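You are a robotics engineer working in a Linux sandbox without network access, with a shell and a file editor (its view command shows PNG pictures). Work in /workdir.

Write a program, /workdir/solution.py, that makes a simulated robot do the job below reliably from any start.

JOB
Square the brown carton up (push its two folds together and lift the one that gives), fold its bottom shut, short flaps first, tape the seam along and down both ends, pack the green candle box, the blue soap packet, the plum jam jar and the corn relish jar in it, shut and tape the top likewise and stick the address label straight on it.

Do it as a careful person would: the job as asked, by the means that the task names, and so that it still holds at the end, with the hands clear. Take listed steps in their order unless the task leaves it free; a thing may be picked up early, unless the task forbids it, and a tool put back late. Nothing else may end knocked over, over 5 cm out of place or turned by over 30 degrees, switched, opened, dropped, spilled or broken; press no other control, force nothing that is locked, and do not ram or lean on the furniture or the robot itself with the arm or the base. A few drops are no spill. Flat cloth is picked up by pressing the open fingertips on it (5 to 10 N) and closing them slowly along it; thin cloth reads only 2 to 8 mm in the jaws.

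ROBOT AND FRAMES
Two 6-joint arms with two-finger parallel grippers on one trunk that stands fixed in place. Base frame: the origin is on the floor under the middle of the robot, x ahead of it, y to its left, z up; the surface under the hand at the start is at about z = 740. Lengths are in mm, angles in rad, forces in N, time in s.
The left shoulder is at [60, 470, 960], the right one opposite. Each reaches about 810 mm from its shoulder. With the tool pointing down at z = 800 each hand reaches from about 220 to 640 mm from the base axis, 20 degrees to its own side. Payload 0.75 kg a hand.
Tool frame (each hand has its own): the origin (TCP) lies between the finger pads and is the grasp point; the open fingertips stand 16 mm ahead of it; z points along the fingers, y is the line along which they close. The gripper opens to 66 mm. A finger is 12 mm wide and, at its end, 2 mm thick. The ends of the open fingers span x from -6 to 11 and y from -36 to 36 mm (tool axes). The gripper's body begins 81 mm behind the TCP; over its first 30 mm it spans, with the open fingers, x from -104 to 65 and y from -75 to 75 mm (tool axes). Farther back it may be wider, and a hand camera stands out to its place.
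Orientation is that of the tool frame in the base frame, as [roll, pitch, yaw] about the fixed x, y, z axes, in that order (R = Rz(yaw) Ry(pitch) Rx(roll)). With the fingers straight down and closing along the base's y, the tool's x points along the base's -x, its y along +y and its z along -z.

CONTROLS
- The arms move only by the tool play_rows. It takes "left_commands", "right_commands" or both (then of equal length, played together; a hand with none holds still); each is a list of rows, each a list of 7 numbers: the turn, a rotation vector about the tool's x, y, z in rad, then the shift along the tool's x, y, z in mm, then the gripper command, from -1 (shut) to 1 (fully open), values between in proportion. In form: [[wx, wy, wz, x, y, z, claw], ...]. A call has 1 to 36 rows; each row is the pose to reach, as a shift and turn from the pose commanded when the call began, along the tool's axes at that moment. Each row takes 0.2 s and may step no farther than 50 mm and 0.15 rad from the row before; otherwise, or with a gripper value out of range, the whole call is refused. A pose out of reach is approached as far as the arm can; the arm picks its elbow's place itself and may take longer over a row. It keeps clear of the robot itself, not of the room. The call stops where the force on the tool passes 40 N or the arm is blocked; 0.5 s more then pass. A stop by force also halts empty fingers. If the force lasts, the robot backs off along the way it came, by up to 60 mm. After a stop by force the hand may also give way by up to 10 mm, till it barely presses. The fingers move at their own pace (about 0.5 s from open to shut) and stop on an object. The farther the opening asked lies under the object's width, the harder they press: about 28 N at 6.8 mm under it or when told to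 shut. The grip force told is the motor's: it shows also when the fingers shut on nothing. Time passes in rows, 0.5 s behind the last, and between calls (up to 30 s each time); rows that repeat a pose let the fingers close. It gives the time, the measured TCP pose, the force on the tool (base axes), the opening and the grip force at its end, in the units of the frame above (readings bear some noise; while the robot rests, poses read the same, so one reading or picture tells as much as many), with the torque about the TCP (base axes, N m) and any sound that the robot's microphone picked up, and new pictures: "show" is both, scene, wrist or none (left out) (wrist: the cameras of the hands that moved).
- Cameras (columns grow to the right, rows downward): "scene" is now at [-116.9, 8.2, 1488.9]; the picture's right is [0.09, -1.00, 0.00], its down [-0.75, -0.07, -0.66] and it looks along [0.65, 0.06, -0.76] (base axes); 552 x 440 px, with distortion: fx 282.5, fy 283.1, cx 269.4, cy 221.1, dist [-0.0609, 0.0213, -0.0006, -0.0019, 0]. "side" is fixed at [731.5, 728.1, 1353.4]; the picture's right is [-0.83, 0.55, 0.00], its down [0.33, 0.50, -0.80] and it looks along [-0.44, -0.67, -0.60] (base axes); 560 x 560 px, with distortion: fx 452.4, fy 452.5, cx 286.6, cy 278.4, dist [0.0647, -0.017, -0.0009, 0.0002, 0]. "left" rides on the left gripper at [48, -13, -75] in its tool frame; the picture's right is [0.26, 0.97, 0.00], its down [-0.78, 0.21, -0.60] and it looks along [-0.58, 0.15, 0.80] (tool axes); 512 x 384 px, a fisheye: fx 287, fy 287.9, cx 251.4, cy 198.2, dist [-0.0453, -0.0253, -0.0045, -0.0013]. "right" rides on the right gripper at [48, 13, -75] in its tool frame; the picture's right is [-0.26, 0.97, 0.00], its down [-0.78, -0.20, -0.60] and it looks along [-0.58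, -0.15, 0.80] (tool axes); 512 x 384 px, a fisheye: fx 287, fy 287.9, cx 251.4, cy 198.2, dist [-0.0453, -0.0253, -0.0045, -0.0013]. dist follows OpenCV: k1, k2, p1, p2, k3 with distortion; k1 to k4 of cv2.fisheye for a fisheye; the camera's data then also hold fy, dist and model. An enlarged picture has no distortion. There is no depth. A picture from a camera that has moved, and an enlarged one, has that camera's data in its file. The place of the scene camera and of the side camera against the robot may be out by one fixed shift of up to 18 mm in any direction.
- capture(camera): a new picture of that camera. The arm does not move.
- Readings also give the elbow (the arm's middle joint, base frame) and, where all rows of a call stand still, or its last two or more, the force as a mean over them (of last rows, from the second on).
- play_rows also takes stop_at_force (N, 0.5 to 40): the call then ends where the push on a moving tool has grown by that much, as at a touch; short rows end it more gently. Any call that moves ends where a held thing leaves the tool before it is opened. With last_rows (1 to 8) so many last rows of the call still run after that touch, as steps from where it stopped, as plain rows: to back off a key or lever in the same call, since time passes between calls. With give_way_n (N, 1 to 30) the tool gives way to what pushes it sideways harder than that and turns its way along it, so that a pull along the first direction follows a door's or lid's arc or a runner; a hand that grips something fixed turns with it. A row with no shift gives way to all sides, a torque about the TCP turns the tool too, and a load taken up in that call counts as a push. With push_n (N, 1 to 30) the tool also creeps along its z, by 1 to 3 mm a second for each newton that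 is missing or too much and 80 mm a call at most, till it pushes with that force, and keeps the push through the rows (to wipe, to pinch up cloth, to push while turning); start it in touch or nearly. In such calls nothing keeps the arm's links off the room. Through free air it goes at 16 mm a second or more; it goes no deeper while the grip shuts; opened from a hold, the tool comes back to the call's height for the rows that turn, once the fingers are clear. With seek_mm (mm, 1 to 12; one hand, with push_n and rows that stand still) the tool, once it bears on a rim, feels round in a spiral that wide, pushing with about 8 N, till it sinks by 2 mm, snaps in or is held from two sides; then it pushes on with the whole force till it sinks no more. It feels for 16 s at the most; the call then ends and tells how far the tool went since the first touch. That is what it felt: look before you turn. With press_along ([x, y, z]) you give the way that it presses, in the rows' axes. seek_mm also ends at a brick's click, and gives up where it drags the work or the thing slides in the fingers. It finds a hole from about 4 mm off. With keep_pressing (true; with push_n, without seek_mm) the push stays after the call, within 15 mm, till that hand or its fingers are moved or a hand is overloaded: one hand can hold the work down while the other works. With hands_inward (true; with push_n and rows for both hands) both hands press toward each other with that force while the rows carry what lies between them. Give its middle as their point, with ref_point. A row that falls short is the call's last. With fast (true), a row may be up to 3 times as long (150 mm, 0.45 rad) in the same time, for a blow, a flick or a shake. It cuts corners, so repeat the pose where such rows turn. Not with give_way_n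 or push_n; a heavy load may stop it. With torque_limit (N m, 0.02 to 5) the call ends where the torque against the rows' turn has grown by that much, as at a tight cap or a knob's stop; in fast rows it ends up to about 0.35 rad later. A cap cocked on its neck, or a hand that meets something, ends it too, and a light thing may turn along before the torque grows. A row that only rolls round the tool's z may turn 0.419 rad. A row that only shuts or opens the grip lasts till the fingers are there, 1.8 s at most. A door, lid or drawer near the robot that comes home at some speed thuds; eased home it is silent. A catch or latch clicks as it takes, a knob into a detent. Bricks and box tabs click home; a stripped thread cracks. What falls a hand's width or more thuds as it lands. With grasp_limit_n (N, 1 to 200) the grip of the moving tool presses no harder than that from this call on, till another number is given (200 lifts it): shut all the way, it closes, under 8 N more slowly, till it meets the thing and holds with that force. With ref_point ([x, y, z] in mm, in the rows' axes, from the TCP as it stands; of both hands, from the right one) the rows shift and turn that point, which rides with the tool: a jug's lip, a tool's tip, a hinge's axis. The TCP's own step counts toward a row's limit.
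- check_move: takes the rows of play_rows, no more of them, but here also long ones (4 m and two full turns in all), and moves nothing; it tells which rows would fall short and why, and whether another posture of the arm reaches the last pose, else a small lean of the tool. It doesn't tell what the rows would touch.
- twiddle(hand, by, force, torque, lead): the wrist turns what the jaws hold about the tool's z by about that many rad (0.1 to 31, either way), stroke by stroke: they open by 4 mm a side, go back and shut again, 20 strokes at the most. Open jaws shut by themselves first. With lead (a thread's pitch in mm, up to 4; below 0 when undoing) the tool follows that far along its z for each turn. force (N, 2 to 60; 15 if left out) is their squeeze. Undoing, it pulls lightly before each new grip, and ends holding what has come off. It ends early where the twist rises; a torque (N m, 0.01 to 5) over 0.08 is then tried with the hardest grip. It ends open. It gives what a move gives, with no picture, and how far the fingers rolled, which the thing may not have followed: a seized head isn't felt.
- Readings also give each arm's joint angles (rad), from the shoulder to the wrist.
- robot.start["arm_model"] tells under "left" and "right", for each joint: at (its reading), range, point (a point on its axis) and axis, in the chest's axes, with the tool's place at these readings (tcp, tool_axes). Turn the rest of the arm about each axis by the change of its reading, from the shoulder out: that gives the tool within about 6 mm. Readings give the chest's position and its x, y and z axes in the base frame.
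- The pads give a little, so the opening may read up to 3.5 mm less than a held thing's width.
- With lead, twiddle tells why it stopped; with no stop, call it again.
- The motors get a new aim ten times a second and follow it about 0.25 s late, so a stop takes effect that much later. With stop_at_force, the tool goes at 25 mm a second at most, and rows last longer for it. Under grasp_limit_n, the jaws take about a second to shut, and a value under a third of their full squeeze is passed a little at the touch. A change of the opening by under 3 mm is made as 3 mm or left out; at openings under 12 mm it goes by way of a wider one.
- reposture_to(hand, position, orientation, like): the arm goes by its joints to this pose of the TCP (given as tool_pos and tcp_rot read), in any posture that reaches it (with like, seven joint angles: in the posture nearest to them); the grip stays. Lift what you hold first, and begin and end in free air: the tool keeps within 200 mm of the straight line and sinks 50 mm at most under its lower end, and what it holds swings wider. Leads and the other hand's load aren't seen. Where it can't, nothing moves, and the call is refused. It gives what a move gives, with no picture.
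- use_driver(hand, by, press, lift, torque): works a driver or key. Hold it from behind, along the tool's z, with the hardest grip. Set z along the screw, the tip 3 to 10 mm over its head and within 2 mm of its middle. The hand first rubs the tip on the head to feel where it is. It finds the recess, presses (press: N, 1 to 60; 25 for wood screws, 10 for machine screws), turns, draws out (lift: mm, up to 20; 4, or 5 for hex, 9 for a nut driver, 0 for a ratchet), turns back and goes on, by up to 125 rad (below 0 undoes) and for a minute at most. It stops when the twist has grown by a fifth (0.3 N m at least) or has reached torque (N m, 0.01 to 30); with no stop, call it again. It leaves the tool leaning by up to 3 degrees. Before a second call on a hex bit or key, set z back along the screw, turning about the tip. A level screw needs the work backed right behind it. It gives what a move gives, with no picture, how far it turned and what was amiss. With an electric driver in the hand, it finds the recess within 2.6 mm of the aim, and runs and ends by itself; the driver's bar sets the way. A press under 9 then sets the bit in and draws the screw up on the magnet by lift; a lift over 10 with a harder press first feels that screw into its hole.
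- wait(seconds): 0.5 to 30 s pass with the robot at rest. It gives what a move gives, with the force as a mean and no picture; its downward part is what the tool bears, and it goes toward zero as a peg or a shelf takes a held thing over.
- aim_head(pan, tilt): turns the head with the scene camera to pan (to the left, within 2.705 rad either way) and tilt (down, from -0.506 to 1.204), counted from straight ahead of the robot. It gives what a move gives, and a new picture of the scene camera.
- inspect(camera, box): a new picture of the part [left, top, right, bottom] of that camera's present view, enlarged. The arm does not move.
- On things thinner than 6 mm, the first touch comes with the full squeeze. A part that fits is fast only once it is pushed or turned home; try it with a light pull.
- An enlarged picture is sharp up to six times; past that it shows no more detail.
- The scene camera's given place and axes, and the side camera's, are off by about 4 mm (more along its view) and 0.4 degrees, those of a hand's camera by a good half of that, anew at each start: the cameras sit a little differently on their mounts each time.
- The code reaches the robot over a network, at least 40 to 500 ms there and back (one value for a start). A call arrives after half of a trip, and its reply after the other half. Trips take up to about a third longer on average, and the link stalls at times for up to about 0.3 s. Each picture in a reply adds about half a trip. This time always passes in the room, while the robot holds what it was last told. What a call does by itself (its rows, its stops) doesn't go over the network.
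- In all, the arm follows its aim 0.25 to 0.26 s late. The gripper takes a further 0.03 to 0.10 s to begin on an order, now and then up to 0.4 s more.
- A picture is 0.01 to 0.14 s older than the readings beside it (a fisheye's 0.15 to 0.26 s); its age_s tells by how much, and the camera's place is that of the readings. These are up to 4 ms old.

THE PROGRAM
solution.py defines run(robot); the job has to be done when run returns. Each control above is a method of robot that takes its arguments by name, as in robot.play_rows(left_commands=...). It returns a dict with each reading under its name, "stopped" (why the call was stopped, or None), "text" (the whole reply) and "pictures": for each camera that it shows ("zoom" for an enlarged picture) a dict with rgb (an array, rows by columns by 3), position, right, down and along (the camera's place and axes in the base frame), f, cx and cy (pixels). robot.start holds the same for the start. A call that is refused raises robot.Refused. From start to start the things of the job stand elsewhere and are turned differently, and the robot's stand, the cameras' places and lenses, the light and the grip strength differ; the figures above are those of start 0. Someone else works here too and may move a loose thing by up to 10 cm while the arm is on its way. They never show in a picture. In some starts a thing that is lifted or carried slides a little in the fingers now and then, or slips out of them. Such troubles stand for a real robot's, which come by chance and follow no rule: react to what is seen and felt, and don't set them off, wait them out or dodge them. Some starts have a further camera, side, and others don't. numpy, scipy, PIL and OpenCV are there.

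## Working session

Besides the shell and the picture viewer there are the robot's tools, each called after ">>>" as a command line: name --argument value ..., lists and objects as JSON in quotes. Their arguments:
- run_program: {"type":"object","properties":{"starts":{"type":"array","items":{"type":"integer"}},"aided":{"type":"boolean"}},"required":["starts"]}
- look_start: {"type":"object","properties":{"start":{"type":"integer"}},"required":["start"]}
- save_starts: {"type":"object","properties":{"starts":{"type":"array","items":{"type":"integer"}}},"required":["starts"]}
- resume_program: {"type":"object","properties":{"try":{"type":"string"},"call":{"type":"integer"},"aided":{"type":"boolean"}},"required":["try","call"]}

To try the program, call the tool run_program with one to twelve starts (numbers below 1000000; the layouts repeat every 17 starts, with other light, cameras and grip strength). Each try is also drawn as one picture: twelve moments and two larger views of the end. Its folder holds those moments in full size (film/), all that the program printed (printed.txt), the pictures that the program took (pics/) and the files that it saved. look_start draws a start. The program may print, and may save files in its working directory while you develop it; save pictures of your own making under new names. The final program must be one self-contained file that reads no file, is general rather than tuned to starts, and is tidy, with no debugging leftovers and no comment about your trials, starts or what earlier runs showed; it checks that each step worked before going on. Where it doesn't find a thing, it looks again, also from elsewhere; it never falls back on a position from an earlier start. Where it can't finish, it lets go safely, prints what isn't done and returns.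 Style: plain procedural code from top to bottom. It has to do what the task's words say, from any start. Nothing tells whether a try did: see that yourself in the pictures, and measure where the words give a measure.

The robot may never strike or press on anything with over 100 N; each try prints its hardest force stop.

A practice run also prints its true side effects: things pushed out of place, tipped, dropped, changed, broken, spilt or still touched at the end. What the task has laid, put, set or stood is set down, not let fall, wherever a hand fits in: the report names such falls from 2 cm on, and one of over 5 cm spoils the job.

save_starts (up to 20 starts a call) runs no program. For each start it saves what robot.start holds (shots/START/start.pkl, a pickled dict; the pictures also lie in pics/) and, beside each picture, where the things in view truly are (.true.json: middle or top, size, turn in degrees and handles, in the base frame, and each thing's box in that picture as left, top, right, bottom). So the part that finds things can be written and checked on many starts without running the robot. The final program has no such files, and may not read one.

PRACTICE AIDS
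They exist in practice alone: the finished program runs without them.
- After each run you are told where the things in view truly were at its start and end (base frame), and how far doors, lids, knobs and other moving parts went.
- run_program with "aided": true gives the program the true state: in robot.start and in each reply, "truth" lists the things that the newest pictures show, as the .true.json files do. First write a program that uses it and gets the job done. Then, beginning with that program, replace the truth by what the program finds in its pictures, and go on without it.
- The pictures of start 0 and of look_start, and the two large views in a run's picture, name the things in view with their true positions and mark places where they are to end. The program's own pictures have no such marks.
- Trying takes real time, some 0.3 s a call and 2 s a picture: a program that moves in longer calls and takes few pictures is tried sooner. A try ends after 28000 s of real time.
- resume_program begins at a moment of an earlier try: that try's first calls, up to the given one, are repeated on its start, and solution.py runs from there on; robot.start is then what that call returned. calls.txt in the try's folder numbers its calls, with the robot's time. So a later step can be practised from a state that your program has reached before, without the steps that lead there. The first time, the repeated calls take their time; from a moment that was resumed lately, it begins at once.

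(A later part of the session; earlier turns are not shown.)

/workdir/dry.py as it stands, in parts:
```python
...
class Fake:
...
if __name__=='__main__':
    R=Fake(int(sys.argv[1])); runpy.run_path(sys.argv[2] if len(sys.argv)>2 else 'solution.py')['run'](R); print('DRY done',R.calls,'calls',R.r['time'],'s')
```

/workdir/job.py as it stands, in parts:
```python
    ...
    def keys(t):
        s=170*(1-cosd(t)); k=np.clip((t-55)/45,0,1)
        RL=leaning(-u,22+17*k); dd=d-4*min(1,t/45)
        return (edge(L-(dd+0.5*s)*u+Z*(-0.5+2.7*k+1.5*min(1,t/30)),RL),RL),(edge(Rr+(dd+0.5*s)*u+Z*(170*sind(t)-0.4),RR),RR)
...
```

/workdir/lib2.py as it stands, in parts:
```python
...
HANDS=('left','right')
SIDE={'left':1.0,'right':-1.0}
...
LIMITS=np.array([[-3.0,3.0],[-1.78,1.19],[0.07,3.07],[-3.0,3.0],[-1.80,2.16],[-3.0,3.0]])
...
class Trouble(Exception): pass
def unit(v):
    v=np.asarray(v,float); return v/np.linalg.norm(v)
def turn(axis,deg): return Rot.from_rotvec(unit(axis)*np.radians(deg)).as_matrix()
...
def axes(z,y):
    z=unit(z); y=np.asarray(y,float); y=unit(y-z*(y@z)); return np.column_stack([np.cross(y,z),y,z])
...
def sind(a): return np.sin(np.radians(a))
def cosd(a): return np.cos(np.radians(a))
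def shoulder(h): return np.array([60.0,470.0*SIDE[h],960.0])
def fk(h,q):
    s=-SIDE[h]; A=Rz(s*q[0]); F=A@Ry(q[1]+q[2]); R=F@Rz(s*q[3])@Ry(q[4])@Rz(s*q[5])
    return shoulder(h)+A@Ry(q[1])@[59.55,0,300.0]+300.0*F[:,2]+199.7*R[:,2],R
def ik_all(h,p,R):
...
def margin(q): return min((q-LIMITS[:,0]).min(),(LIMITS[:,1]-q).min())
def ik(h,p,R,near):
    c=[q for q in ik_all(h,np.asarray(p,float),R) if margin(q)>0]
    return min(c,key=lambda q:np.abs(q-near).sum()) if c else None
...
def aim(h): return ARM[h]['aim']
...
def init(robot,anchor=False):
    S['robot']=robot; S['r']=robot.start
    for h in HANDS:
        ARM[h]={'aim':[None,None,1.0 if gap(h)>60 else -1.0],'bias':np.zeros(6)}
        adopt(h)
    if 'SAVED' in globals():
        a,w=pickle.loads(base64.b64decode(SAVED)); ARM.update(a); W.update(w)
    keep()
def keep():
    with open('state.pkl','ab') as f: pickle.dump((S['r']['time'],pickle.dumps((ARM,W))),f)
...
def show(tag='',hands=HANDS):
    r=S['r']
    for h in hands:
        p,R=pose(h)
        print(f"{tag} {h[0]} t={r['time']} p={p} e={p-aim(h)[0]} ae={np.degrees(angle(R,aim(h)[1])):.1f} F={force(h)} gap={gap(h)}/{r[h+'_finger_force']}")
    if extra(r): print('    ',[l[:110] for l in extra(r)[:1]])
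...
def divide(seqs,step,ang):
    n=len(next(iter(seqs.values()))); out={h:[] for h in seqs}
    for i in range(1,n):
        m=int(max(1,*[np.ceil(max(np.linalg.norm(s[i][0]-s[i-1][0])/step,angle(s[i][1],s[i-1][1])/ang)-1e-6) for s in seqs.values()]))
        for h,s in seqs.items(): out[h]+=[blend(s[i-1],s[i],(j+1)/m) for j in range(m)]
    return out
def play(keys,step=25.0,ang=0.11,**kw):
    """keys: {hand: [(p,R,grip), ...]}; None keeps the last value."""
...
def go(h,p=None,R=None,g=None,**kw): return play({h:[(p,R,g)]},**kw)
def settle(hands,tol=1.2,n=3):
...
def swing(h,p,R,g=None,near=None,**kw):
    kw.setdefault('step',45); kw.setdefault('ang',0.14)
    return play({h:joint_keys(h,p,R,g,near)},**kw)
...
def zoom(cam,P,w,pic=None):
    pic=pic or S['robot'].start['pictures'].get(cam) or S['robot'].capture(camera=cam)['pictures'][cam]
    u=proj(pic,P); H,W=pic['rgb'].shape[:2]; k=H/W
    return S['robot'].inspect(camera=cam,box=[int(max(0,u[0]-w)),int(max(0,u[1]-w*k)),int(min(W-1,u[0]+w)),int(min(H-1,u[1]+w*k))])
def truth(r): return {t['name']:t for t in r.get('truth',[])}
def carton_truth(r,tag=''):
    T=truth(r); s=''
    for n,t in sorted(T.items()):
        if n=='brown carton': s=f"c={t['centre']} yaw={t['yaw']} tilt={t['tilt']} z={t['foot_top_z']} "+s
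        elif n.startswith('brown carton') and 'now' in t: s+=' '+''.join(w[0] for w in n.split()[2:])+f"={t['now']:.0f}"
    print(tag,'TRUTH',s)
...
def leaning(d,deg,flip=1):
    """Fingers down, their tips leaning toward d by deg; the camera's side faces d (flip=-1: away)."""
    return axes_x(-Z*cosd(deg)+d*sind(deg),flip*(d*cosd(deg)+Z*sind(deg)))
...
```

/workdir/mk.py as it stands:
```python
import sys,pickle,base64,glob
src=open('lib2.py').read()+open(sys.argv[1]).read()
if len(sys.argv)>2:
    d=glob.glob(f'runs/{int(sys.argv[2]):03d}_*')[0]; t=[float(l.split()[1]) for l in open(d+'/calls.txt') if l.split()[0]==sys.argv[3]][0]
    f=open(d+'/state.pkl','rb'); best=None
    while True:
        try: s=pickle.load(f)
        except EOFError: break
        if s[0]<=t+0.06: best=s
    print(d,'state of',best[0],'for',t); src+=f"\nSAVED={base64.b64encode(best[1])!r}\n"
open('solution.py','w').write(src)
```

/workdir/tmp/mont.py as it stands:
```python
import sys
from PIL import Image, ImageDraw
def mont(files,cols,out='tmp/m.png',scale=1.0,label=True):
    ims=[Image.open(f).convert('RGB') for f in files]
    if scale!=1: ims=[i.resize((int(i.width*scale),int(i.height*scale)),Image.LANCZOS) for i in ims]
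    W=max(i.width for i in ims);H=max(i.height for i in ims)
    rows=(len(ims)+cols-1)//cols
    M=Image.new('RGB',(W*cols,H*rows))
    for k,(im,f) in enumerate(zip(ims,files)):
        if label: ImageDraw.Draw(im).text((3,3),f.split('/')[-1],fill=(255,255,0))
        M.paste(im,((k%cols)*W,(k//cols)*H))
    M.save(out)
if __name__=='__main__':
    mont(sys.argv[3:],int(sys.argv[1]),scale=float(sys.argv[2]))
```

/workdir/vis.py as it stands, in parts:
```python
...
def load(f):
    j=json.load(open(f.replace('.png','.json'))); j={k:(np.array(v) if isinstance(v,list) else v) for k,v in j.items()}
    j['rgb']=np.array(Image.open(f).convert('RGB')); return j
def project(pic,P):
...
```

>>> resume_program --try "027_start3" --call 52 --aided true

```text
start 3: the program crashed; ended at 140 s after 17 calls; force stops 0; side effects: farm carton right is still touched; farm carton left is still touched; farm carton right bottom is still touched; picture: runs/029_start3/film.png
truly, at the start (base frame, mm): brown carton middle [415.0, 5.0, 742.0], turned -90.0 degrees; green candle box middle [415.0, 325.0, 760.0], turned 98.0 degrees; brown carton inside top [370.0, 5.0, 828.0], turned -90.0 degrees; blue soap packet middle [410.0, 198.0, 755.0], turned -4.0 degrees; plum jam jar middle [311.0, 368.0, 773.0], turned 159.0 degrees; corn relish jar middle [305.0, 205.0, 773.0], turned -90.0 degrees; address label middle [495.0, -400.0, 815.0], turned -90.0 degrees; red tape gun middle [550.0, 306.0, 769.0], turned -82.0 degrees; brown carton front bottom flap middle [321.0, 5.0, 742.0], turned to 0.0 degrees (shut 90.0, open 0.0); brown carton left bottom flap middle [325.0, 40.0, 749.0], turned to 0.0 degrees (shut 90.0, open 0.0); brown carton back bottom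 flap middle [321.0, -165.0, 752.0], turned to 0.0 degrees (shut 90.0, open 0.0); brown carton left wall middle [415.0, 40.0, 749.0], turned to 2.0 degrees (shut 90.0, open 0.0); brown carton back wall middle [415.0, -165.0, 752.0], turned to 178.0 degrees (shut 90.0, open 0.0); brown carton left top flap middle [505.0, 40.0, 749.0], turned to 0.0 degrees (shut 90.0, open 0.0); brown carton front top flap middle [509.0, 5.0, 742.0], turned to 0.0 degrees (shut 90.0, open 0.0); brown carton back top flap middle [509.0, -165.0, 752.0], turned to 0.0 degrees (shut 90.0, open 0.0)
truly, at the end (base frame, mm): brown carton middle [452.0, 4.0, 786.0], turned -152.0 degrees; green candle box middle [415.0, 325.0, 760.0], turned 98.0 degrees; brown carton inside top [460.0, 55.0, 868.0], turned -152.0 degrees; blue soap packet middle [468.0, 235.0, 755.0], turned -4.0 degrees; plum jam jar middle [311.0, 368.0, 773.0], turned 159.0 degrees; corn relish jar middle [305.0, 205.0, 773.0], turned -90.0 degrees; address label middle [495.0, -400.0, 815.0], turned -90.0 degrees; brown carton right wall middle [301.0, -77.0, 891.0], turned to 26.6 degrees (shut 90.0, open 0.0); brown carton right bottom flap middle [261.0, 4.0, 894.0], turned to 0.5 degrees (shut 90.0, open 0.0); brown carton left wall middle [503.0, 29.0, 809.0], turned to 26.6 degrees (shut 90.0, open 0.0); brown carton left bottom flap middle [458.0, 107.0, 808.0], turned to 7.4 degrees (shut 90.0, open 0.0); brown carton back wall middle [352.0, -52.0, 914.0], turned to 153.4 degrees (shut 90.0, open 0.0); brown carton back bottom flap middle [309.0, 32.0, 917.0], turned to 0.8 degrees (shut 90.0, open 0.0); brown carton front bottom flap middle [408.0, 87.0, 785.0], turned to -5.7 degrees (shut 90.0, open 0.0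); brown carton right top flap middle [342.0, -157.0, 887.0], turned to -0.0 degrees (shut 90.0, open 0.0); brown carton left top flap middle [543.0, -51.0, 806.0], turned to -0.1 degrees (shut 90.0, open 0.0)
truly, parts that move: brown carton front bottom flap turns from 90 (shut) to 0 (open) degrees: 0 at the start, -10.3 to 0 on the way, -5.7 at the end; brown carton left bottom flap turns from 90 (shut) to 0 (open) degrees: 0 at the start, 0 to 36.5 on the way, 7.4 at the end; brown carton back bottom flap turns from 90 (shut) to 0 (open) degrees: 0 at the start, 0 to 1.5 on the way, 0.8 at the end; brown carton left wall turns from 90 (shut) to 0 (open) degrees: 2 at the start, 2 to 85 on the way, 26.6 at the end; brown carton back wall turns from 90 (shut) to 0 (open) degrees: 178 at the start, 95 to 178 on the way, 153.4 at the end; brown carton left top flap turns from 90 (shut) to 0 (open) degrees: 0 at the start, -0.1 to 0.4 on the way, -0.1 at the end; brown carton front top flap turns from 90 (shut) to 0 (open) degrees: 0 at the start, 0 to 1 on the way, 1 at the end; brown carton back top flap turns from 90 (shut) to 0 (open) degrees: 0 at the start, 0 to 0 on the way, 0 at the end
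all': [434.0, 53.0, 831.0], 'back wall': [434.0, -63.0, 969.0]}
rolled l t=132.7 p=[412.6  67.6 935.9] e=[7.6 3.6 5.9] ae=1.4 F=[0.6 1.8 2.4] gap=55.8/0.0
rolled r t=132.7 p=[ 406.1 -187.1  930.2] e=[ 1.1 -3.1  0.2] ae=0.5 F=[-4.7 -3.6  2. ] gap=56.2/0.1
 TRUTH c=[431.0, -37.0, 797.0] yaw=-82.0 tilt=26 z=[740.0, 853.0]  bbf=1 btf=0 bw=126 lbf=14 ltf=0 lw=54 rbf=1 rtf=-0 rw=54
      {'right wall': [450.0, -159.0, 935.0], 'left wall': [421.0, 59.0, 829.0], 'back wall': [441.0, -63.0, 967.0]}
yawed l t=137.6 p=[491.3  51.3 909.4] e=[4.6 1.  4.4] ae=0.9 F=[-4.9  4.3  1.9] gap=55.8/0.0
yawed r t=137.6 p=[271.8 -54.3 899.1] e=[-0.9 -0.6 -5.9] ae=1.3 F=[-3.3 -4.6  1.7] gap=56.2/0.0
 TRUTH c=[430.0, -6.0, 793.0] yaw=-151.0 tilt=24 z=[740.0, 846.0]  bbf=1 bw=140 fbf=-7 lbf=11 ltf=0 lw=40 rbf=1 rtf=-0 rw=40
      {'right wall': [303.0, -78.0, 921.0], 'left wall': [498.0, 28.0, 823.0], 'back wall': [371.0, -44.0, 950.0]}
down l t=139.9 p=[489.2  50.4 879.4] e=[2.5 0.1 7.4] ae=0.9 F=[-5.3  4.8  3.3] gap=55.8/0.2
down r t=139.9 p=[269.6 -53.3 866.7] e=[-3.1  0.4 -5.3] ae=1.3 F=[-2.8 -2.2  3.7] gap=56.2/0.1
 TRUTH c=[452.0, 4.0, 786.0] yaw=-152.0 tilt=21 z=[740.0, 831.0]  bbf=1 bw=153 fbf=-6 lbf=7 ltf=-0 lw=27 rbf=0 rtf=-0 rw=27
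      {'right wall': [301.0, -77.0, 891.0], 'left wall': [503.0, 29.0, 809.0], 'back wall': [352.0, -52.0, 914.0]}
Traceback (most recent call last):
  File "solution.py", line 232, in run
    both([clamp(D,70,90,135,0,50)],step=8)
    ~~~~^^^^^^^^^^^^^^^^^^^^^^^^^^^^^^^^^^
  File "solution.py", line 210, in both
    def both(seq,**kw): return play({h:[k[h] for k in seq] for h in HANDS},**kw)
                               ~~~~^^^^^^^^^^^^^^^^^^^^^^^^^^^^^^^^^^^^^^^^^^^^^
  File "solution.py", line 102, in play
    if q is None or np.abs(q-a['q']).max()>0.7: raise Trouble(f'{h} hand cannot reach {p} z={R[:,2].round(2).tolist()} from {a["q"].round(2).tolist()} {None if q is None else q.round(2).tolist()}')
                                                ^^^^^^^^^^^^^^^^^^^^^^^^^^^^^^^^^^^^^^^^^^^^^^^^^^^^^^^^^^^^^^^^^^^^^^^^^^^^^^^^^^^^^^^^^^^^^^^^^^^^^^^^^^^^^^^^^^^^^^^^^^^^^^^^^^^^^^^^^^^^^^^^^^^^^
<run_path>.Trouble: left hand cannot reach [512.   59.5 872. ] z=[-0.34, -0.94, -0.0] from [0.41, 1.18, 0.91, -1.54, -1.52, 2.63] None
```

```bash
cd /workdir && grep -v "^      {" runs/029_start3/printed.txt | cut -c1-200 | head -14; python3 tmp/mont.py 3 0.8 $(ls runs/029_start3/pics/*zoom.png | tail -6)
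```

```text
 TRUTH c=[459.0, -139.0, 742.0] yaw=-104.0 tilt=0 z=[740.0, 744.0]  bbf=2 btf=0 bw=95 fbf=-1 lbf=36 lw=85 rbf=-0 rtf=-0 rw=85
beside l t=122.8 p=[496.6   1.7 841.8] e=[1.3 0.3 1.5] ae=0.7 F=[ 8.5 -5.3 -3.8] gap=56.2/0.0
beside r t=122.8 p=[ 421.1 -295.2  839.9] e=[-0.6 -0.8 -0.4] ae=0.2 F=[0.9 0.8 0. ] gap=56.2/0.0
clamp l t=124.6 p=[491.  -26.9 843. ] e=[3.4 2.8 2.7] ae=0.7 F=[-6.9  7.1  3.2] gap=56.2/0.1
clamp r t=124.6 p=[ 429.6 -265.4  838.6] e=[ 0.2 -2.1 -1.7] ae=0.3 F=[-4.4 -1.7  1.6] gap=56.2/0.0
 TRUTH c=[465.0, -134.0, 785.0] yaw=-102.0 tilt=19 z=[743.0, 827.0]  bbf=2 bw=127 fbf=-10 ftf=1 lbf=19 ltf=0 lw=53 rbf=-0 rtf=-0 rw=53
lifted l t=128.9 p=[400.1  65.5 935.3] e=[0.1 1.5 0.3] ae=0.4 F=[ 4.3 -2.3 -2.9] gap=56.2/0.1
lifted r t=128.9 p=[ 399.6 -185.4  934.4] e=[-0.4 -1.4 -0.6] ae=0.3 F=[-3.6 -2.   2.6] gap=56.2/0.1
 TRUTH c=[428.0, -50.0, 797.0] yaw=-92.0 tilt=26 z=[741.0, 853.0]  bbf=2 btf=0 bw=121 lbf=17 ltf=0 lw=59 rbf=-0 rtf=-0 rw=59
rolled l t=132.7 p=[412.6  67.6 935.9] e=[7.6 3.6 5.9] ae=1.4 F=[0.6 1.8 2.4] gap=55.8/0.0
rolled r t=132.7 p=[ 406.1 -187.1  930.2] e=[ 1.1 -3.1  0.2] ae=0.5 F=[-4.7 -3.6  2. ] gap=56.2/0.1
 TRUTH c=[431.0, -37.0, 797.0] yaw=-82.0 tilt=26 z=[740.0, 853.0]  bbf=1 btf=0 bw=126 lbf=14 ltf=0 lw=54 rbf=1 rtf=-0 rw=54
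yawed l t=137.6 p=[491.3  51.3 909.4] e=[4.6 1.  4.4] ae=0.9 F=[-4.9  4.3  1.9] gap=55.8/0.0
yawed r t=137.6 p=[271.8 -54.3 899.1] e=[-0.9 -0.6 -5.9] ae=1.3 F=[-3.3 -4.6  1.7] gap=56.2/0.0
```

View /workdir/tmp/m.png

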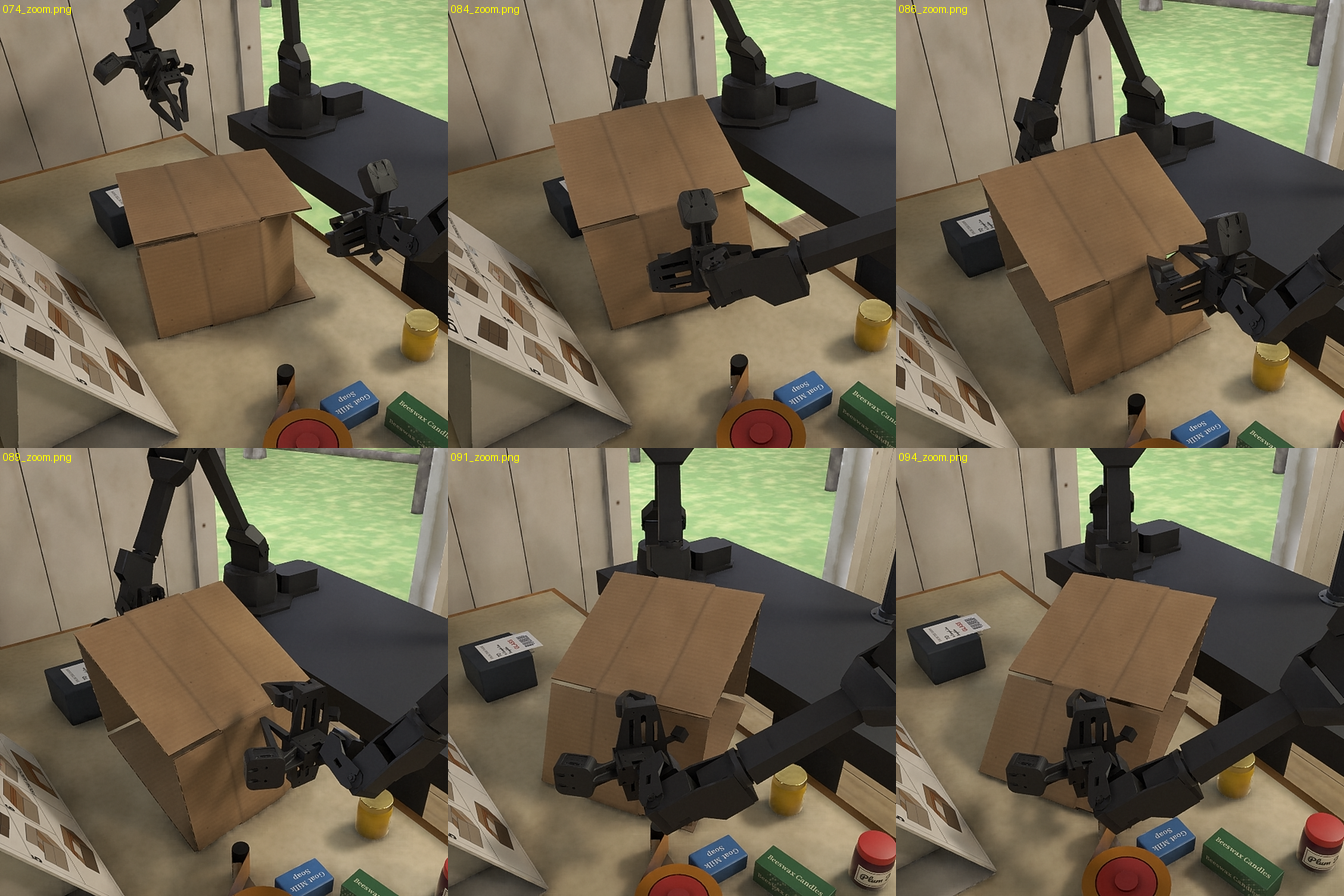

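```bash
cd /workdir
cat >> lib2.py <<'EOF'
def both(seq,**kw): return play({h:[k[h] for k in seq] for h in seq[0]},**kw)
def finger(P,R,w,side): return (P-R@[2,side*(w/2+1),16],R,w/33-1)
def vee(T1,T2,x):
    """Fingertips at T1 and T2, tool x as given; returns the key."""
    y=unit(T2-T1); R=axes(np.cross(x,y),y); return ((T1+T2)/2-R@[2,0,16],R,min(1,np.linalg.norm(T2-T1)/33-1))
def parts(r): return {n[13:]:np.array(t['centre']) for n,t in truth(r).items() if n.startswith('brown carton')}
def look(P,w=150,tag='',cam='side'):
    r=zoom(cam,P,w,W.get(cam)); carton_truth(r,tag); return r
EOF
cat > e2.py <<'EOF'
def run(robot):
    init(robot)
    T=truth(look(np.array([420,-140,850.]),200)); C=np.array(T['brown carton']['centre'])+Z*86; y0=-90-T['brown carton']['yaw']
    def hold(C,yaw,roll,press=3,down=0,tilt=0,fold=None,out=0):
        B=turn(Z,-yaw)@turn(Y,roll); F=np.array([-15,-122+press,87-down-press/3])
        right=vee(C+B@(F+[0,30,0]),C+B@(F-[0,0,30]),B@-X)
        P=np.array([-22,122-press+out,-8.]); R=B@turn(Z,5)@leaning(-Y,90-tilt,-1)
        left=finger(C+B@P,R,66,1 if R[:,1]@(B@X)>0 else -1)
        if fold is not None:
            Q=np.array([-47-42*cosd(fold),120-42*sind(fold),-8])+2*np.array([-sind(fold),cosd(fold),0])
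            left=vee(C+B@P,C+B@Q,B@-Z) if R[:,1]@(B@X)<0 else vee(C+B@Q,C+B@P,B@-Z)
        return {'left':left,'right':right}
    k=hold(C,y0,0,0,9,20,out=30); go('right',*k['right']); 
    play({'left':[(aim('left')[0]+Y*30+Z*10,),(aim('left')[0]+Y*60+Z*150,)]}); swing('left',*k['left']); settle(['left']); show('beside'); look(C,200)
    both([hold(C,y0,0,3,9,20),hold(C,y0,0,4,0,20)],step=6); show('clamp'); look(C,200)
    D=np.array([400,-60,925.])
    both([hold(C+Z*40,y0,10,4,0,10),hold(D,0,35,4)],step=12,ang=0.08); show('lifted'); look(D,200)
    both([hold(D,0,r,4) for r in (50,70,90)],step=12); show('rolled'); look(D,200)
    D=np.array([380,-20,895.]); both([hold(D,0,90,4)],step=12); D[2]=873; both([hold(D,0,90,4)],step=5); show('down'); look(D,200)
    last=0
    for f in (45,90,125):
        both([hold(D,0,90,4,fold=g) for g in np.linspace(last,f,5)],step=8); show(f'fold {f}'); look(D,200); last=f
    go('right',aim('right')[0]-aim('right')[1][:,2]*70,step=10); look(D,200)
EOF
python3 mk.py e2.py 26 26
```

```text
runs/026_start3 state of 65.3 for 65.3
```

>>> resume_program --try "026_start3" --call 26 --aided true

```text
start 3: the program crashed; ended at 66 s after 1 calls; force stops 0; side effects: farm carton right is still touched; farm carton back is still touched; farm carton left is still touched; picture: runs/030_start3/film.png
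truly, at the start (base frame, mm): brown carton middle [415.0, 5.0, 742.0], turned -90.0 degrees; green candle box middle [415.0, 325.0, 760.0], turned 98.0 degrees; brown carton inside top [370.0, 5.0, 828.0], turned -90.0 degrees; blue soap packet middle [410.0, 198.0, 755.0], turned -4.0 degrees; plum jam jar middle [311.0, 368.0, 773.0], turned 159.0 degrees; corn relish jar middle [305.0, 205.0, 773.0], turned -90.0 degrees; address label middle [495.0, -400.0, 815.0], turned -90.0 degrees; red tape gun middle [550.0, 306.0, 769.0], turned -82.0 degrees; brown carton front bottom flap middle [321.0, 5.0, 742.0], turned to 0.0 degrees (shut 90.0, open 0.0); brown carton left bottom flap middle [325.0, 40.0, 749.0], turned to 0.0 degrees (shut 90.0, open 0.0); brown carton back bottom flap middle [321.0, -165.0, 752.0], turned to 0.0 degrees (shut 90.0, open 0.0); brown carton left wall middle [415.0, 40.0, 749.0], turned to 2.0 degrees (shut 90.0, open 0.0); brown carton back wall middle [415.0, -165.0, 752.0], turned to 178.0 degrees (shut 90.0, open 0.0); brown carton left top flap middle [505.0, 40.0, 749.0], turned to 0.0 degrees (shut 90.0, open 0.0); brown carton front top flap middle [509.0, 5.0, 742.0], turned to 0.0 degrees (shut 90.0, open 0.0); brown carton back top flap middle [509.0, -165.0, 752.0], turned to 0.0 degrees (shut 90.0, open 0.0)
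truly, at the end (base frame, mm): brown carton middle [419.0, -149.0, 742.0], turned -88.0 degrees; green candle box middle [415.0, 325.0, 760.0], turned 98.0 degrees; brown carton inside top [374.0, -152.0, 829.0], turned -88.0 degrees; blue soap packet middle [468.0, 235.0, 755.0], turned -4.0 degrees; plum jam jar middle [311.0, 368.0, 773.0], turned 159.0 degrees; corn relish jar middle [305.0, 205.0, 773.0], turned -90.0 degrees; address label middle [495.0, -400.0, 815.0], turned -90.0 degrees; brown carton left wall middle [414.0, -13.0, 828.0], turned to 100.4 degrees (shut 90.0, open 0.0); brown carton right wall middle [423.0, -256.0, 828.0], turned to 100.4 degrees (shut 90.0, open 0.0); brown carton left bottom flap middle [324.0, -16.0, 828.0], turned to 0.0 degrees (shut 90.0, open 0.0); brown carton right bottom flap middle [333.0, -260.0, 827.0], turned to -0.0 degrees (shut 90.0, open 0.0); brown carton back wall middle [418.0, -120.0, 914.0], turned to 79.6 degrees (shut 90.0, open 0.0); brown carton left top flap middle [503.0, -9.0, 828.0], turned to 0.0 degrees (shut 90.0, open 0.0); brown carton right top flap middle [513.0, -253.0, 827.0], turned to -0.0 degrees (shut 90.0, open 0.0); brown carton back bottom flap middle [324.0, -123.0, 913.0], turned to 0.0 degrees (shut 90.0, open 0.0); brown carton back top flap middle [512.0, -116.0, 913.0], turned to 0.0 degrees (shut 90.0, open 0.0)
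truly, parts that move: brown carton front bottom flap turns from 90 (shut) to 0 (open) degrees: 0 at the start, 0 to 0 on the way, 0 at the end; brown carton left bottom flap turns from 90 (shut) to 0 (open) degrees: 0 at the start, 0 to 0 on the way, 0 at the end; brown carton back bottom flap turns from 90 (shut) to 0 (open) degrees: 0 at the start, 0 to 0 on the way, 0 at the end; brown carton left wall turns from 90 (shut) to 0 (open) degrees: 2 at the start, 2 to 100.4 on the way, 100.4 at the end; brown carton back wall turns from 90 (shut) to 0 (open) degrees: 178 at the start, 79.6 to 178 on the way, 79.6 at the end; brown carton left top flap turns from 90 (shut) to 0 (open) degrees: 0 at the start, 0 to 0 on the way, 0 at the end; brown carton front top flap turns from 90 (shut) to 0 (open) degrees: 0 at the start, 0 to 0 on the way, 0 at the end; brown carton back top flap turns from 90 (shut) to 0 (open) degrees: 0 at the start, 0 to 0 on the way, 0 at the end
 TRUTH c=[419.0, -149.0, 742.0] yaw=-88.0 tilt=0 z=[740.0, 745.0]  bbf=0 btf=0 bw=80 lbf=0 ltf=0 lw=100 rbf=-0 rtf=-0 rw=100
Traceback (most recent call last):
  File "solution.py", line 230, in run
    k=hold(C,y0,0,0,9,20,out=30); go('right',*k['right']);
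                                  ~~^^^^^^^^^^^^^^^^^^^^^
  File "solution.py", line 129, in go
    def go(h,p=None,R=None,g=None,**kw): return play({h:[(p,R,g)]},**kw)
                                                ~~~~^^^^^^^^^^^^^^^^^^^^
  File "solution.py", line 102, in play
    if q is None or np.abs(q-a['q']).max()>0.7: raise Trouble(f'{h} hand cannot reach {p} z={R[:,2].round(2).tolist()} from {a["q"].round(2).tolist()} {None if q is None else q.round(2).tolist()}')
                                                ^^^^^^^^^^^^^^^^^^^^^^^^^^^^^^^^^^^^^^^^^^^^^^^^^^^^^^^^^^^^^^^^^^^^^^^^^^^^^^^^^^^^^^^^^^^^^^^^^^^^^^^^^^^^^^^^^^^^^^^^^^^^^^^^^^^^^^^^^^^^^^^^^^^^^
<run_path>.Trouble: right hand cannot reach [ 407.5 -241.9  888.7] z=[0.03, -1.0, -0.09] from [0.89, 0.98, 1.1, -0.87, 2.15, 0.83] None
```

```bash
cd /workdir && python3 - <<'EOF'
s=open('lib2.py').read()
s=s.replace('''def vee(T1,T2,x):
    """Fingertips at T1 and T2, tool x as given; returns the key."""
    y=unit(T2-T1); R=axes(np.cross(x,y),y);''','''def vee(T1,T2,x,z):
    """Fingertips at T1 and T2, tool x as given, pointing roughly along z; returns the key."""
    y=unit(T2-T1); y=y*np.sign(np.cross(x,y)@z); R=axes(np.cross(x,y),y);''')
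s=s.replace("""    r=zoom(cam,P,w,W.get(cam)); carton_truth(r,tag); return r""","""    r=zoom(cam,P,w,W.get(cam)); carton_truth(r,tag); W['truth']=list({**{t['name']:t for t in W.get('truth',[])},**truth(r)}.values()); keep(); return r""")
open('lib2.py','w').write(s)
s=open('e2.py').read()
s=s.replace("B@-X)","B@-X,B@Y)").replace("left=vee(C+B@P,C+B@Q,B@-Z) if R[:,1]@(B@X)<0 else vee(C+B@Q,C+B@P,B@-Z)","left=vee(C+B@P,C+B@Q,B@-Z,B@(X-Y))")
open('e2.py','w').write(s)
s=open('dry.py').read()
s=s.replace("""    R=Fake(int(sys.argv[1])); runpy.run_path(sys.argv[2] if len(sys.argv)>2 else 'solution.py')['run'](R);""","""    import base64,os
    R=Fake(int(sys.argv[1])); M=runpy.run_path(sys.argv[2] if len(sys.argv)>2 else 'solution.py')
    if 'SAVED' in M:
        a,w=pickle.loads(base64.b64decode(M['SAVED']))
        if 'truth' in w: R.start['truth']=R.r['truth']=w['truth']
        for h in K.HANDS:
            R.cmd[h]=a[h]['cmd']; R.q[h]=a[h]['q'].copy(); R.qc[h]=a[h]['q'].copy(); p,Rm=K.fk(h,R.q[h])
            for r in (R.start,R.r): r[h+'_tool_pos']=p.tolist(); r[h+'_tcp_rot']=Rot.from_matrix(Rm).as_euler('xyz').tolist(); r[h+'_joint angles']=np.insert(R.q[h],2,0).tolist()
    try: M['run'](R)
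    finally:
        if os.path.exists('state.pkl'): os.remove('state.pkl')
   """)
open('dry.py','w').write(s)
EOF
tail -5 dry.py; python3 mk.py e2.py 26 26; sed "s/C=np.array(T\['brown carton'\]\['centre'\])+Z\*86/C=np.array([419,-149,828.])/" solution.py > tmp/s.py; python3 dry.py 3 tmp/s.py 2>&1 | grep -v TRUTH | cut -c1-200 | tail
```

```text
            for r in (R.start,R.r): r[h+'_tool_pos']=p.tolist(); r[h+'_tcp_rot']=Rot.from_matrix(Rm).as_euler('xyz').tolist(); r[h+'_joint angles']=np.insert(R.q[h],2,0).tolist()
    try: M['run'](R)
    finally:
        if os.path.exists('state.pkl'): os.remove('state.pkl')
    print('DRY done',R.calls,'calls',R.r['time'],'s')
runs/026_start3 state of 65.3 for 65.3
  File "tmp/s.py", line 236, in run
    D=np.array([380,-20,895.]); both([hold(D,0,90,4)],step=12); D[2]=873; both([hold(D,0,90,4)],step=5); show('down'); look(D,200)
                                                                          ~~~~^^^^^^^^^^^^^^^^^^^^^^^^^
  File "tmp/s.py", line 210, in both
    def both(seq,**kw): return play({h:[k[h] for k in seq] for h in seq[0]},**kw)
                               ~~~~^^^^^^^^^^^^^^^^^^^^^^^^^^^^^^^^^^^^^^^^^^^^^^
  File "tmp/s.py", line 102, in play
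    if q is None or np.abs(q-a['q']).max()>0.7: raise Trouble(f'{h} hand cannot reach {p} z={R[:,2].round(2).tolist()} from {a["q"].round(2).tolist()} {None if q is None else q.round(2).tolist()}')
                                                ^^^^^^^^^^^^^^^^^^^^^^^^^^^^^^^^^^^^^^^^^^^^^^^^^^^^^^^^^^^^^^^^^^^^^^^^^^^^^^^^^^^^^^^^^^^^^^^^^^^^^^^^^^^^^^^^^^^^^^^^^^^^^^^^^^^^^^^^^^^^^^^^^^^^^
<run_path>.Trouble: right hand cannot reach [ 462.  -134.3  899.2] z=[-0.71, 0.71, -0.0] from [0.34, 1.18, 0.79, 1.39, 1.98, 1.14] None
```

```bash
cd /workdir && python3 - <<'EOF'
s=open('e2.py').read()
s=s.replace("B@-X,B@Y)","B@(-X*cosd(lean)+unit(Y-Z)*sind(lean)),B@Y)").replace("F=np.array([-15","lean=roll/3; F=np.array([-15")
open('e2.py','w').write(s)
EOF
python3 mk.py e2.py 26 26; sed "s/C=np.array(T\['brown carton'\]\['centre'\])+Z\*86/C=np.array([419,-149,828.])/" solution.py > tmp/s.py; python3 dry.py 3 tmp/s.py 2>&1 | grep -v TRUTH | cut -c1-200 | tail -4
```

```text
runs/026_start3 state of 65.3 for 65.3
  File "tmp/s.py", line 102, in play
    if q is None or np.abs(q-a['q']).max()>0.7: raise Trouble(f'{h} hand cannot reach {p} z={R[:,2].round(2).tolist()} from {a["q"].round(2).tolist()} {None if q is None else q.round(2).tolist()}')
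                                                ^^^^^^^^^^^^^^^^^^^^^^^^^^^^^^^^^^^^^^^^^^^^^^^^^^^^^^^^^^^^^^^^^^^^^^^^^^^^^^^^^^^^^^^^^^^^^^^^^^^^^^^^^^^^^^^^^^^^^^^^^^^^^^^^^^^^^^^^^^^^^^^^^^^^^
<run_path>.Trouble: left hand cannot reach [374.   90.8 925.6] z=[0.0, -0.72, -0.69] from [0.62, 0.29, 1.91, -1.97, -0.74, 2.93] [0.64, 0.29, 1.87, 1.04, 0.73, -0.08]
```

```bash
cd /workdir && cat >> lib2.py <<'EOF'
def hand_balls(w):
    B=[]
    for s in (1,-1):
        for x,y,z,r in ((-3,2,13,3),(8,2,13,3),(-5,4,0,6),(9,4,0,6),(-10,7,-20,8),(11,7,-20,8),(-17,13,-42,10),(13,13,-42,10),(0,12,-62,16)): B.append((x,s*(w/2+y),z,r))
        B+=[(x,s*y,-87,14) for x in (-10,10) for y in (12,37,62)]
    return np.array(B+[(49,0,-75,16),(-45,0,-110,15),(-76,0,-103,25),(-100,0,-103,25),(0,0,-122,33),(0,0,-160,33),(0,0,-200,33)],float)
def arm_balls(h,Q,w):
    """Centres (n,m,3) and radii (m) of the balls that stand for an arm in the postures Q."""
    Q=np.atleast_2d(Q); s=-SIDE[h]
    A=Rot.from_euler('ZY',np.c_[s*Q[:,0],Q[:,1]]); F=Rot.from_euler('ZY',np.c_[s*Q[:,0],Q[:,1]+Q[:,2]])
    R=(F*Rot.from_euler('ZYZ',np.c_[s*Q[:,3],Q[:,4],s*Q[:,5]])).as_matrix()
    elbow=shoulder(h)+A.apply([59.55,0,300]); wrist=elbow+F.apply([0,0,300]); H=hand_balls(w)
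    if ARM[h].get('load') is not None: H=np.vstack([H,ARM[h]['load']])
    P=wrist[:,None]+np.einsum('nij,mj->nmi',R,H[:,:3]+[0,0,199.7])
    t=np.arange(1,7)[None,:,None]/6
    return np.concatenate([P,wrist[:,None]*(1-t)+elbow[:,None]*t,elbow[:,None]*(1-t[:,:3])+shoulder(h)*t[:,:3]],1),np.r_[H[:,3],[28]*6,[35]*3]
def block(c,size,R=np.eye(3)): return (np.asarray(c,float),np.asarray(size,float)/2,R)
ROOM={'table':block([500,0,640],[2000,3000,200]),'plate':block([-20,0,790],[400,1400,130])}
def width(h): return 33*(1+aim(h)[2])
def clearance(h,Q,w,skip=(),why=False):
    P,r=arm_balls(h,Q,w); out={}
    for n,(c,half,R) in {**ROOM,**W.get('things',{})}.items():
        if n.startswith(tuple(skip)): continue
        d=np.abs((P-c)@R)-half; out[n]=(np.linalg.norm(np.maximum(d,0),axis=2)+np.minimum(d.max(2),0)-r).min(1)
    o=HANDS[h=='left']
    if 'arm' not in skip:
        P2,r2=arm_balls(o,ARM[o]['q'],width(o)); out['arm']=(np.linalg.norm(P[:,:,None]-P2,axis=3)-r[:,None]-r2).min((1,2))-10
    if why: return {n:round(v.min()) for n,v in out.items() if v.min()<25}
    return np.min(list(out.values()),0)
def trace(h,keys,q):
    """The postures along keys from the posture q on, or None where the arm can't follow."""
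    out=[q]
    for k in divide({h:[list(k) for k in keys]},30,0.12)[h] if len(keys)>1 else []:
        q=ik(h,k[0],k[1],out[-1])
        if q is None or np.abs(q-out[-1]).max()>0.6: return None
        out.append(q)
    return np.array(out)
def posture(h,keys):
    """The posture at the first key from which the arm follows all keys best."""
    found=[Q for Q in (trace(h,keys,q) for q in ik_all(h,*keys[0][:2]) if margin(q)>0) if Q is not None]
    if not found: return None
    return max(found,key=lambda Q:min(0.15,min(margin(q) for q in Q))-0.005*np.abs(Q[0]-ARM[h]['q']).sum())
def travel(h,keys,**kw):
    """Go round the things to the first of keys."""
    Q=posture(h,keys)
    if Q is None: raise Trouble(f'the {h} hand cannot reach {keys[0][0]}')
    q0,q1=ARM[h]['q'],Q[0]; g=keys[0][2]; w=max(width(h),33*(1+g)); rng=np.random.default_rng(0)
    c0,c1=clearance(h,[q0,q1],w); best=None
    def line(a,b): return np.linspace(a,b,int(np.abs(b-a).max()/0.07)+2)[1:]
    for i in range(400):
        vias=[]
        for t in ([],[0.5],[0.1,0.9])[min(i,1+i%2)]:
            v=q0+(q1-q0)*t+rng.normal(0,min(0.5,0.1+i/300),6)*[0.7,0.6,0.7,1,1,1]-[0,0.15,0,0,0,0]
            vias.append(np.clip(v,LIMITS[:,0]+0.1,LIMITS[:,1]-0.1))
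        nodes=[q0]+vias+[q1]; path=np.vstack([line(a,b) for a,b in zip(nodes,nodes[1:])])
        need=np.minimum(25,np.minimum(c0-2+60*np.abs(path-q0).max(1),c1-2+60*np.abs(path-q1).max(1)))
        short=max(0,(need-clearance(h,path,w)).max()); cost=len(path)+20*short
        if best is None or cost<best[0]: best=(cost,short,path)
        if best[1]==0 and (i==0 or i>40): break
    if best[1]>15: raise Trouble(f'no free way for the {h} hand: {clearance(h,best[2],w,why=True)} {c0:.0f} {c1:.0f}')
    return play({h:[(*fk(h,q),g) for q in best[2]]},step=48,ang=0.14,**kw)
def set_things(T):
    th=W.setdefault('things',{})
    for n in ('green candle box','blue soap packet','plum jam jar','corn relish jar','red tape gun'):
        if n in T: th[n]=block(T[n]['centre'],T[n]['size'],turn(Z,T[n]['yaw']))
    if 'address label' in T:
        t=T['address label']; R=turn(Z,t['yaw']); th['feeder']=block(np.array(t['centre'])+R@[0,14,-37],[120,142,78],R)
EOF
cat > tmp/t.py <<'EOF'
import pickle,cv2,vis
from lib2 import *
f=open('runs/029_start3/state.pkl','rb'); st=[]
while True:
    try: st.append(pickle.load(f))
    except EOFError: break
ims=[]
for t,png in ((128.9,'086'),(137.6,'091')):
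    a,w=pickle.loads([s for s in st if s[0]<=t+.01][-1][1]); ARM.update(a)
    p=vis.load(f'runs/029_start3/pics/{png}_zoom.png'); im=cv2.resize(p['rgb'][...,::-1],None,fx=1.6,fy=1.6); im=(255*(im/255)**0.6).astype(np.uint8)
    for h in HANDS:
        P,r=arm_balls(h,ARM[h]['q'],56)
        for c,rr in zip(P[0],r):
            u=vis.project(p,c)*1.6; cv2.circle(im,tuple(int(v) for v in u),int(1.6*rr*p['f']/((c-p['position'])@p['along'])),(0,255,0),1)
    ims.append(im)
cv2.imwrite('tmp/m.png',np.hstack(ims))
EOF
python3 tmp/t.py
```

```text
(no output)
```

View /workdir/tmp/m.png

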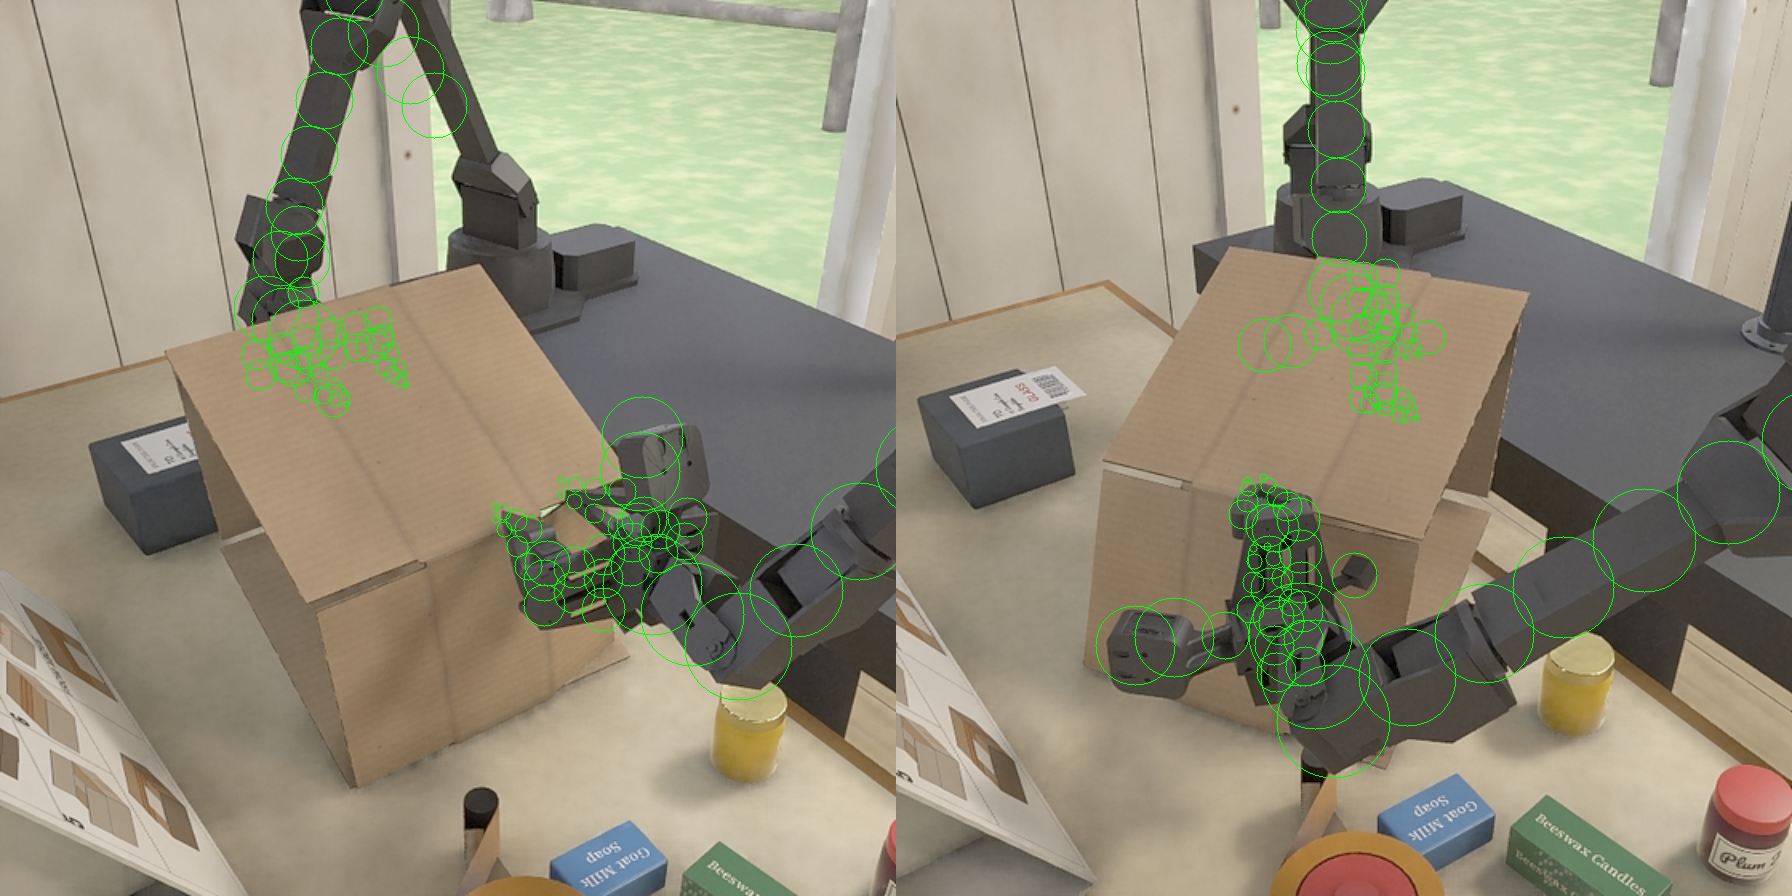

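```bash
cd /workdir && sed -i 's/np.r_\[H\[:,3\],\[28\]\*6,\[35\]\*3\]/np.r_[H[:,3],[40,40,28,28,30,40],[35]*3]/' lib2.py && python3 - <<'EOF'
s=open('e2.py').read()
s=s.replace("swing('left',*k['left']);","""W['things']={'carton':block(C,[271,244,174])}; set_things(T)
    E=np.array([380,-20,873.]); travel('left',[k['left']]+[hold(E+Z*50,0,r)['left'] for r in (0,45,90)]+[hold(E,0,90,fold=f)['left'] for f in (0,45,90,125)]);""")
open('e2.py','w').write(s)
EOF
python3 mk.py e2.py 26 26; sed "s/C=np.array(T\['brown carton'\]\['centre'\])+Z\*86/C=np.array([419,-149,828.])/" solution.py > tmp/s.py; time python3 dry.py 3 tmp/s.py 2>&1 | grep -v TRUTH | cut -c1-200 | tail -4
```

```text
runs/026_start3 state of 65.3 for 65.3
fold 125 l t=38.4 p=[374.1  82.7 912. ] e=[ 0.1  0.2 -0.2] ae=0.1 F=[0.  0.3 0.1] gap=33.648157946020504/0.0
fold 125 r t=38.4 p=[ 464.9 -136.3  896.1] e=[ 3.7 -2.8  1.9] ae=1.3 F=[-0.7  0.5 -1. ] gap=42.42640687119285/0.1
     ['']
DRY done 24 calls 40.6 s
real	0m1.099s
user	0m1.117s
sys	0m0.150s
```

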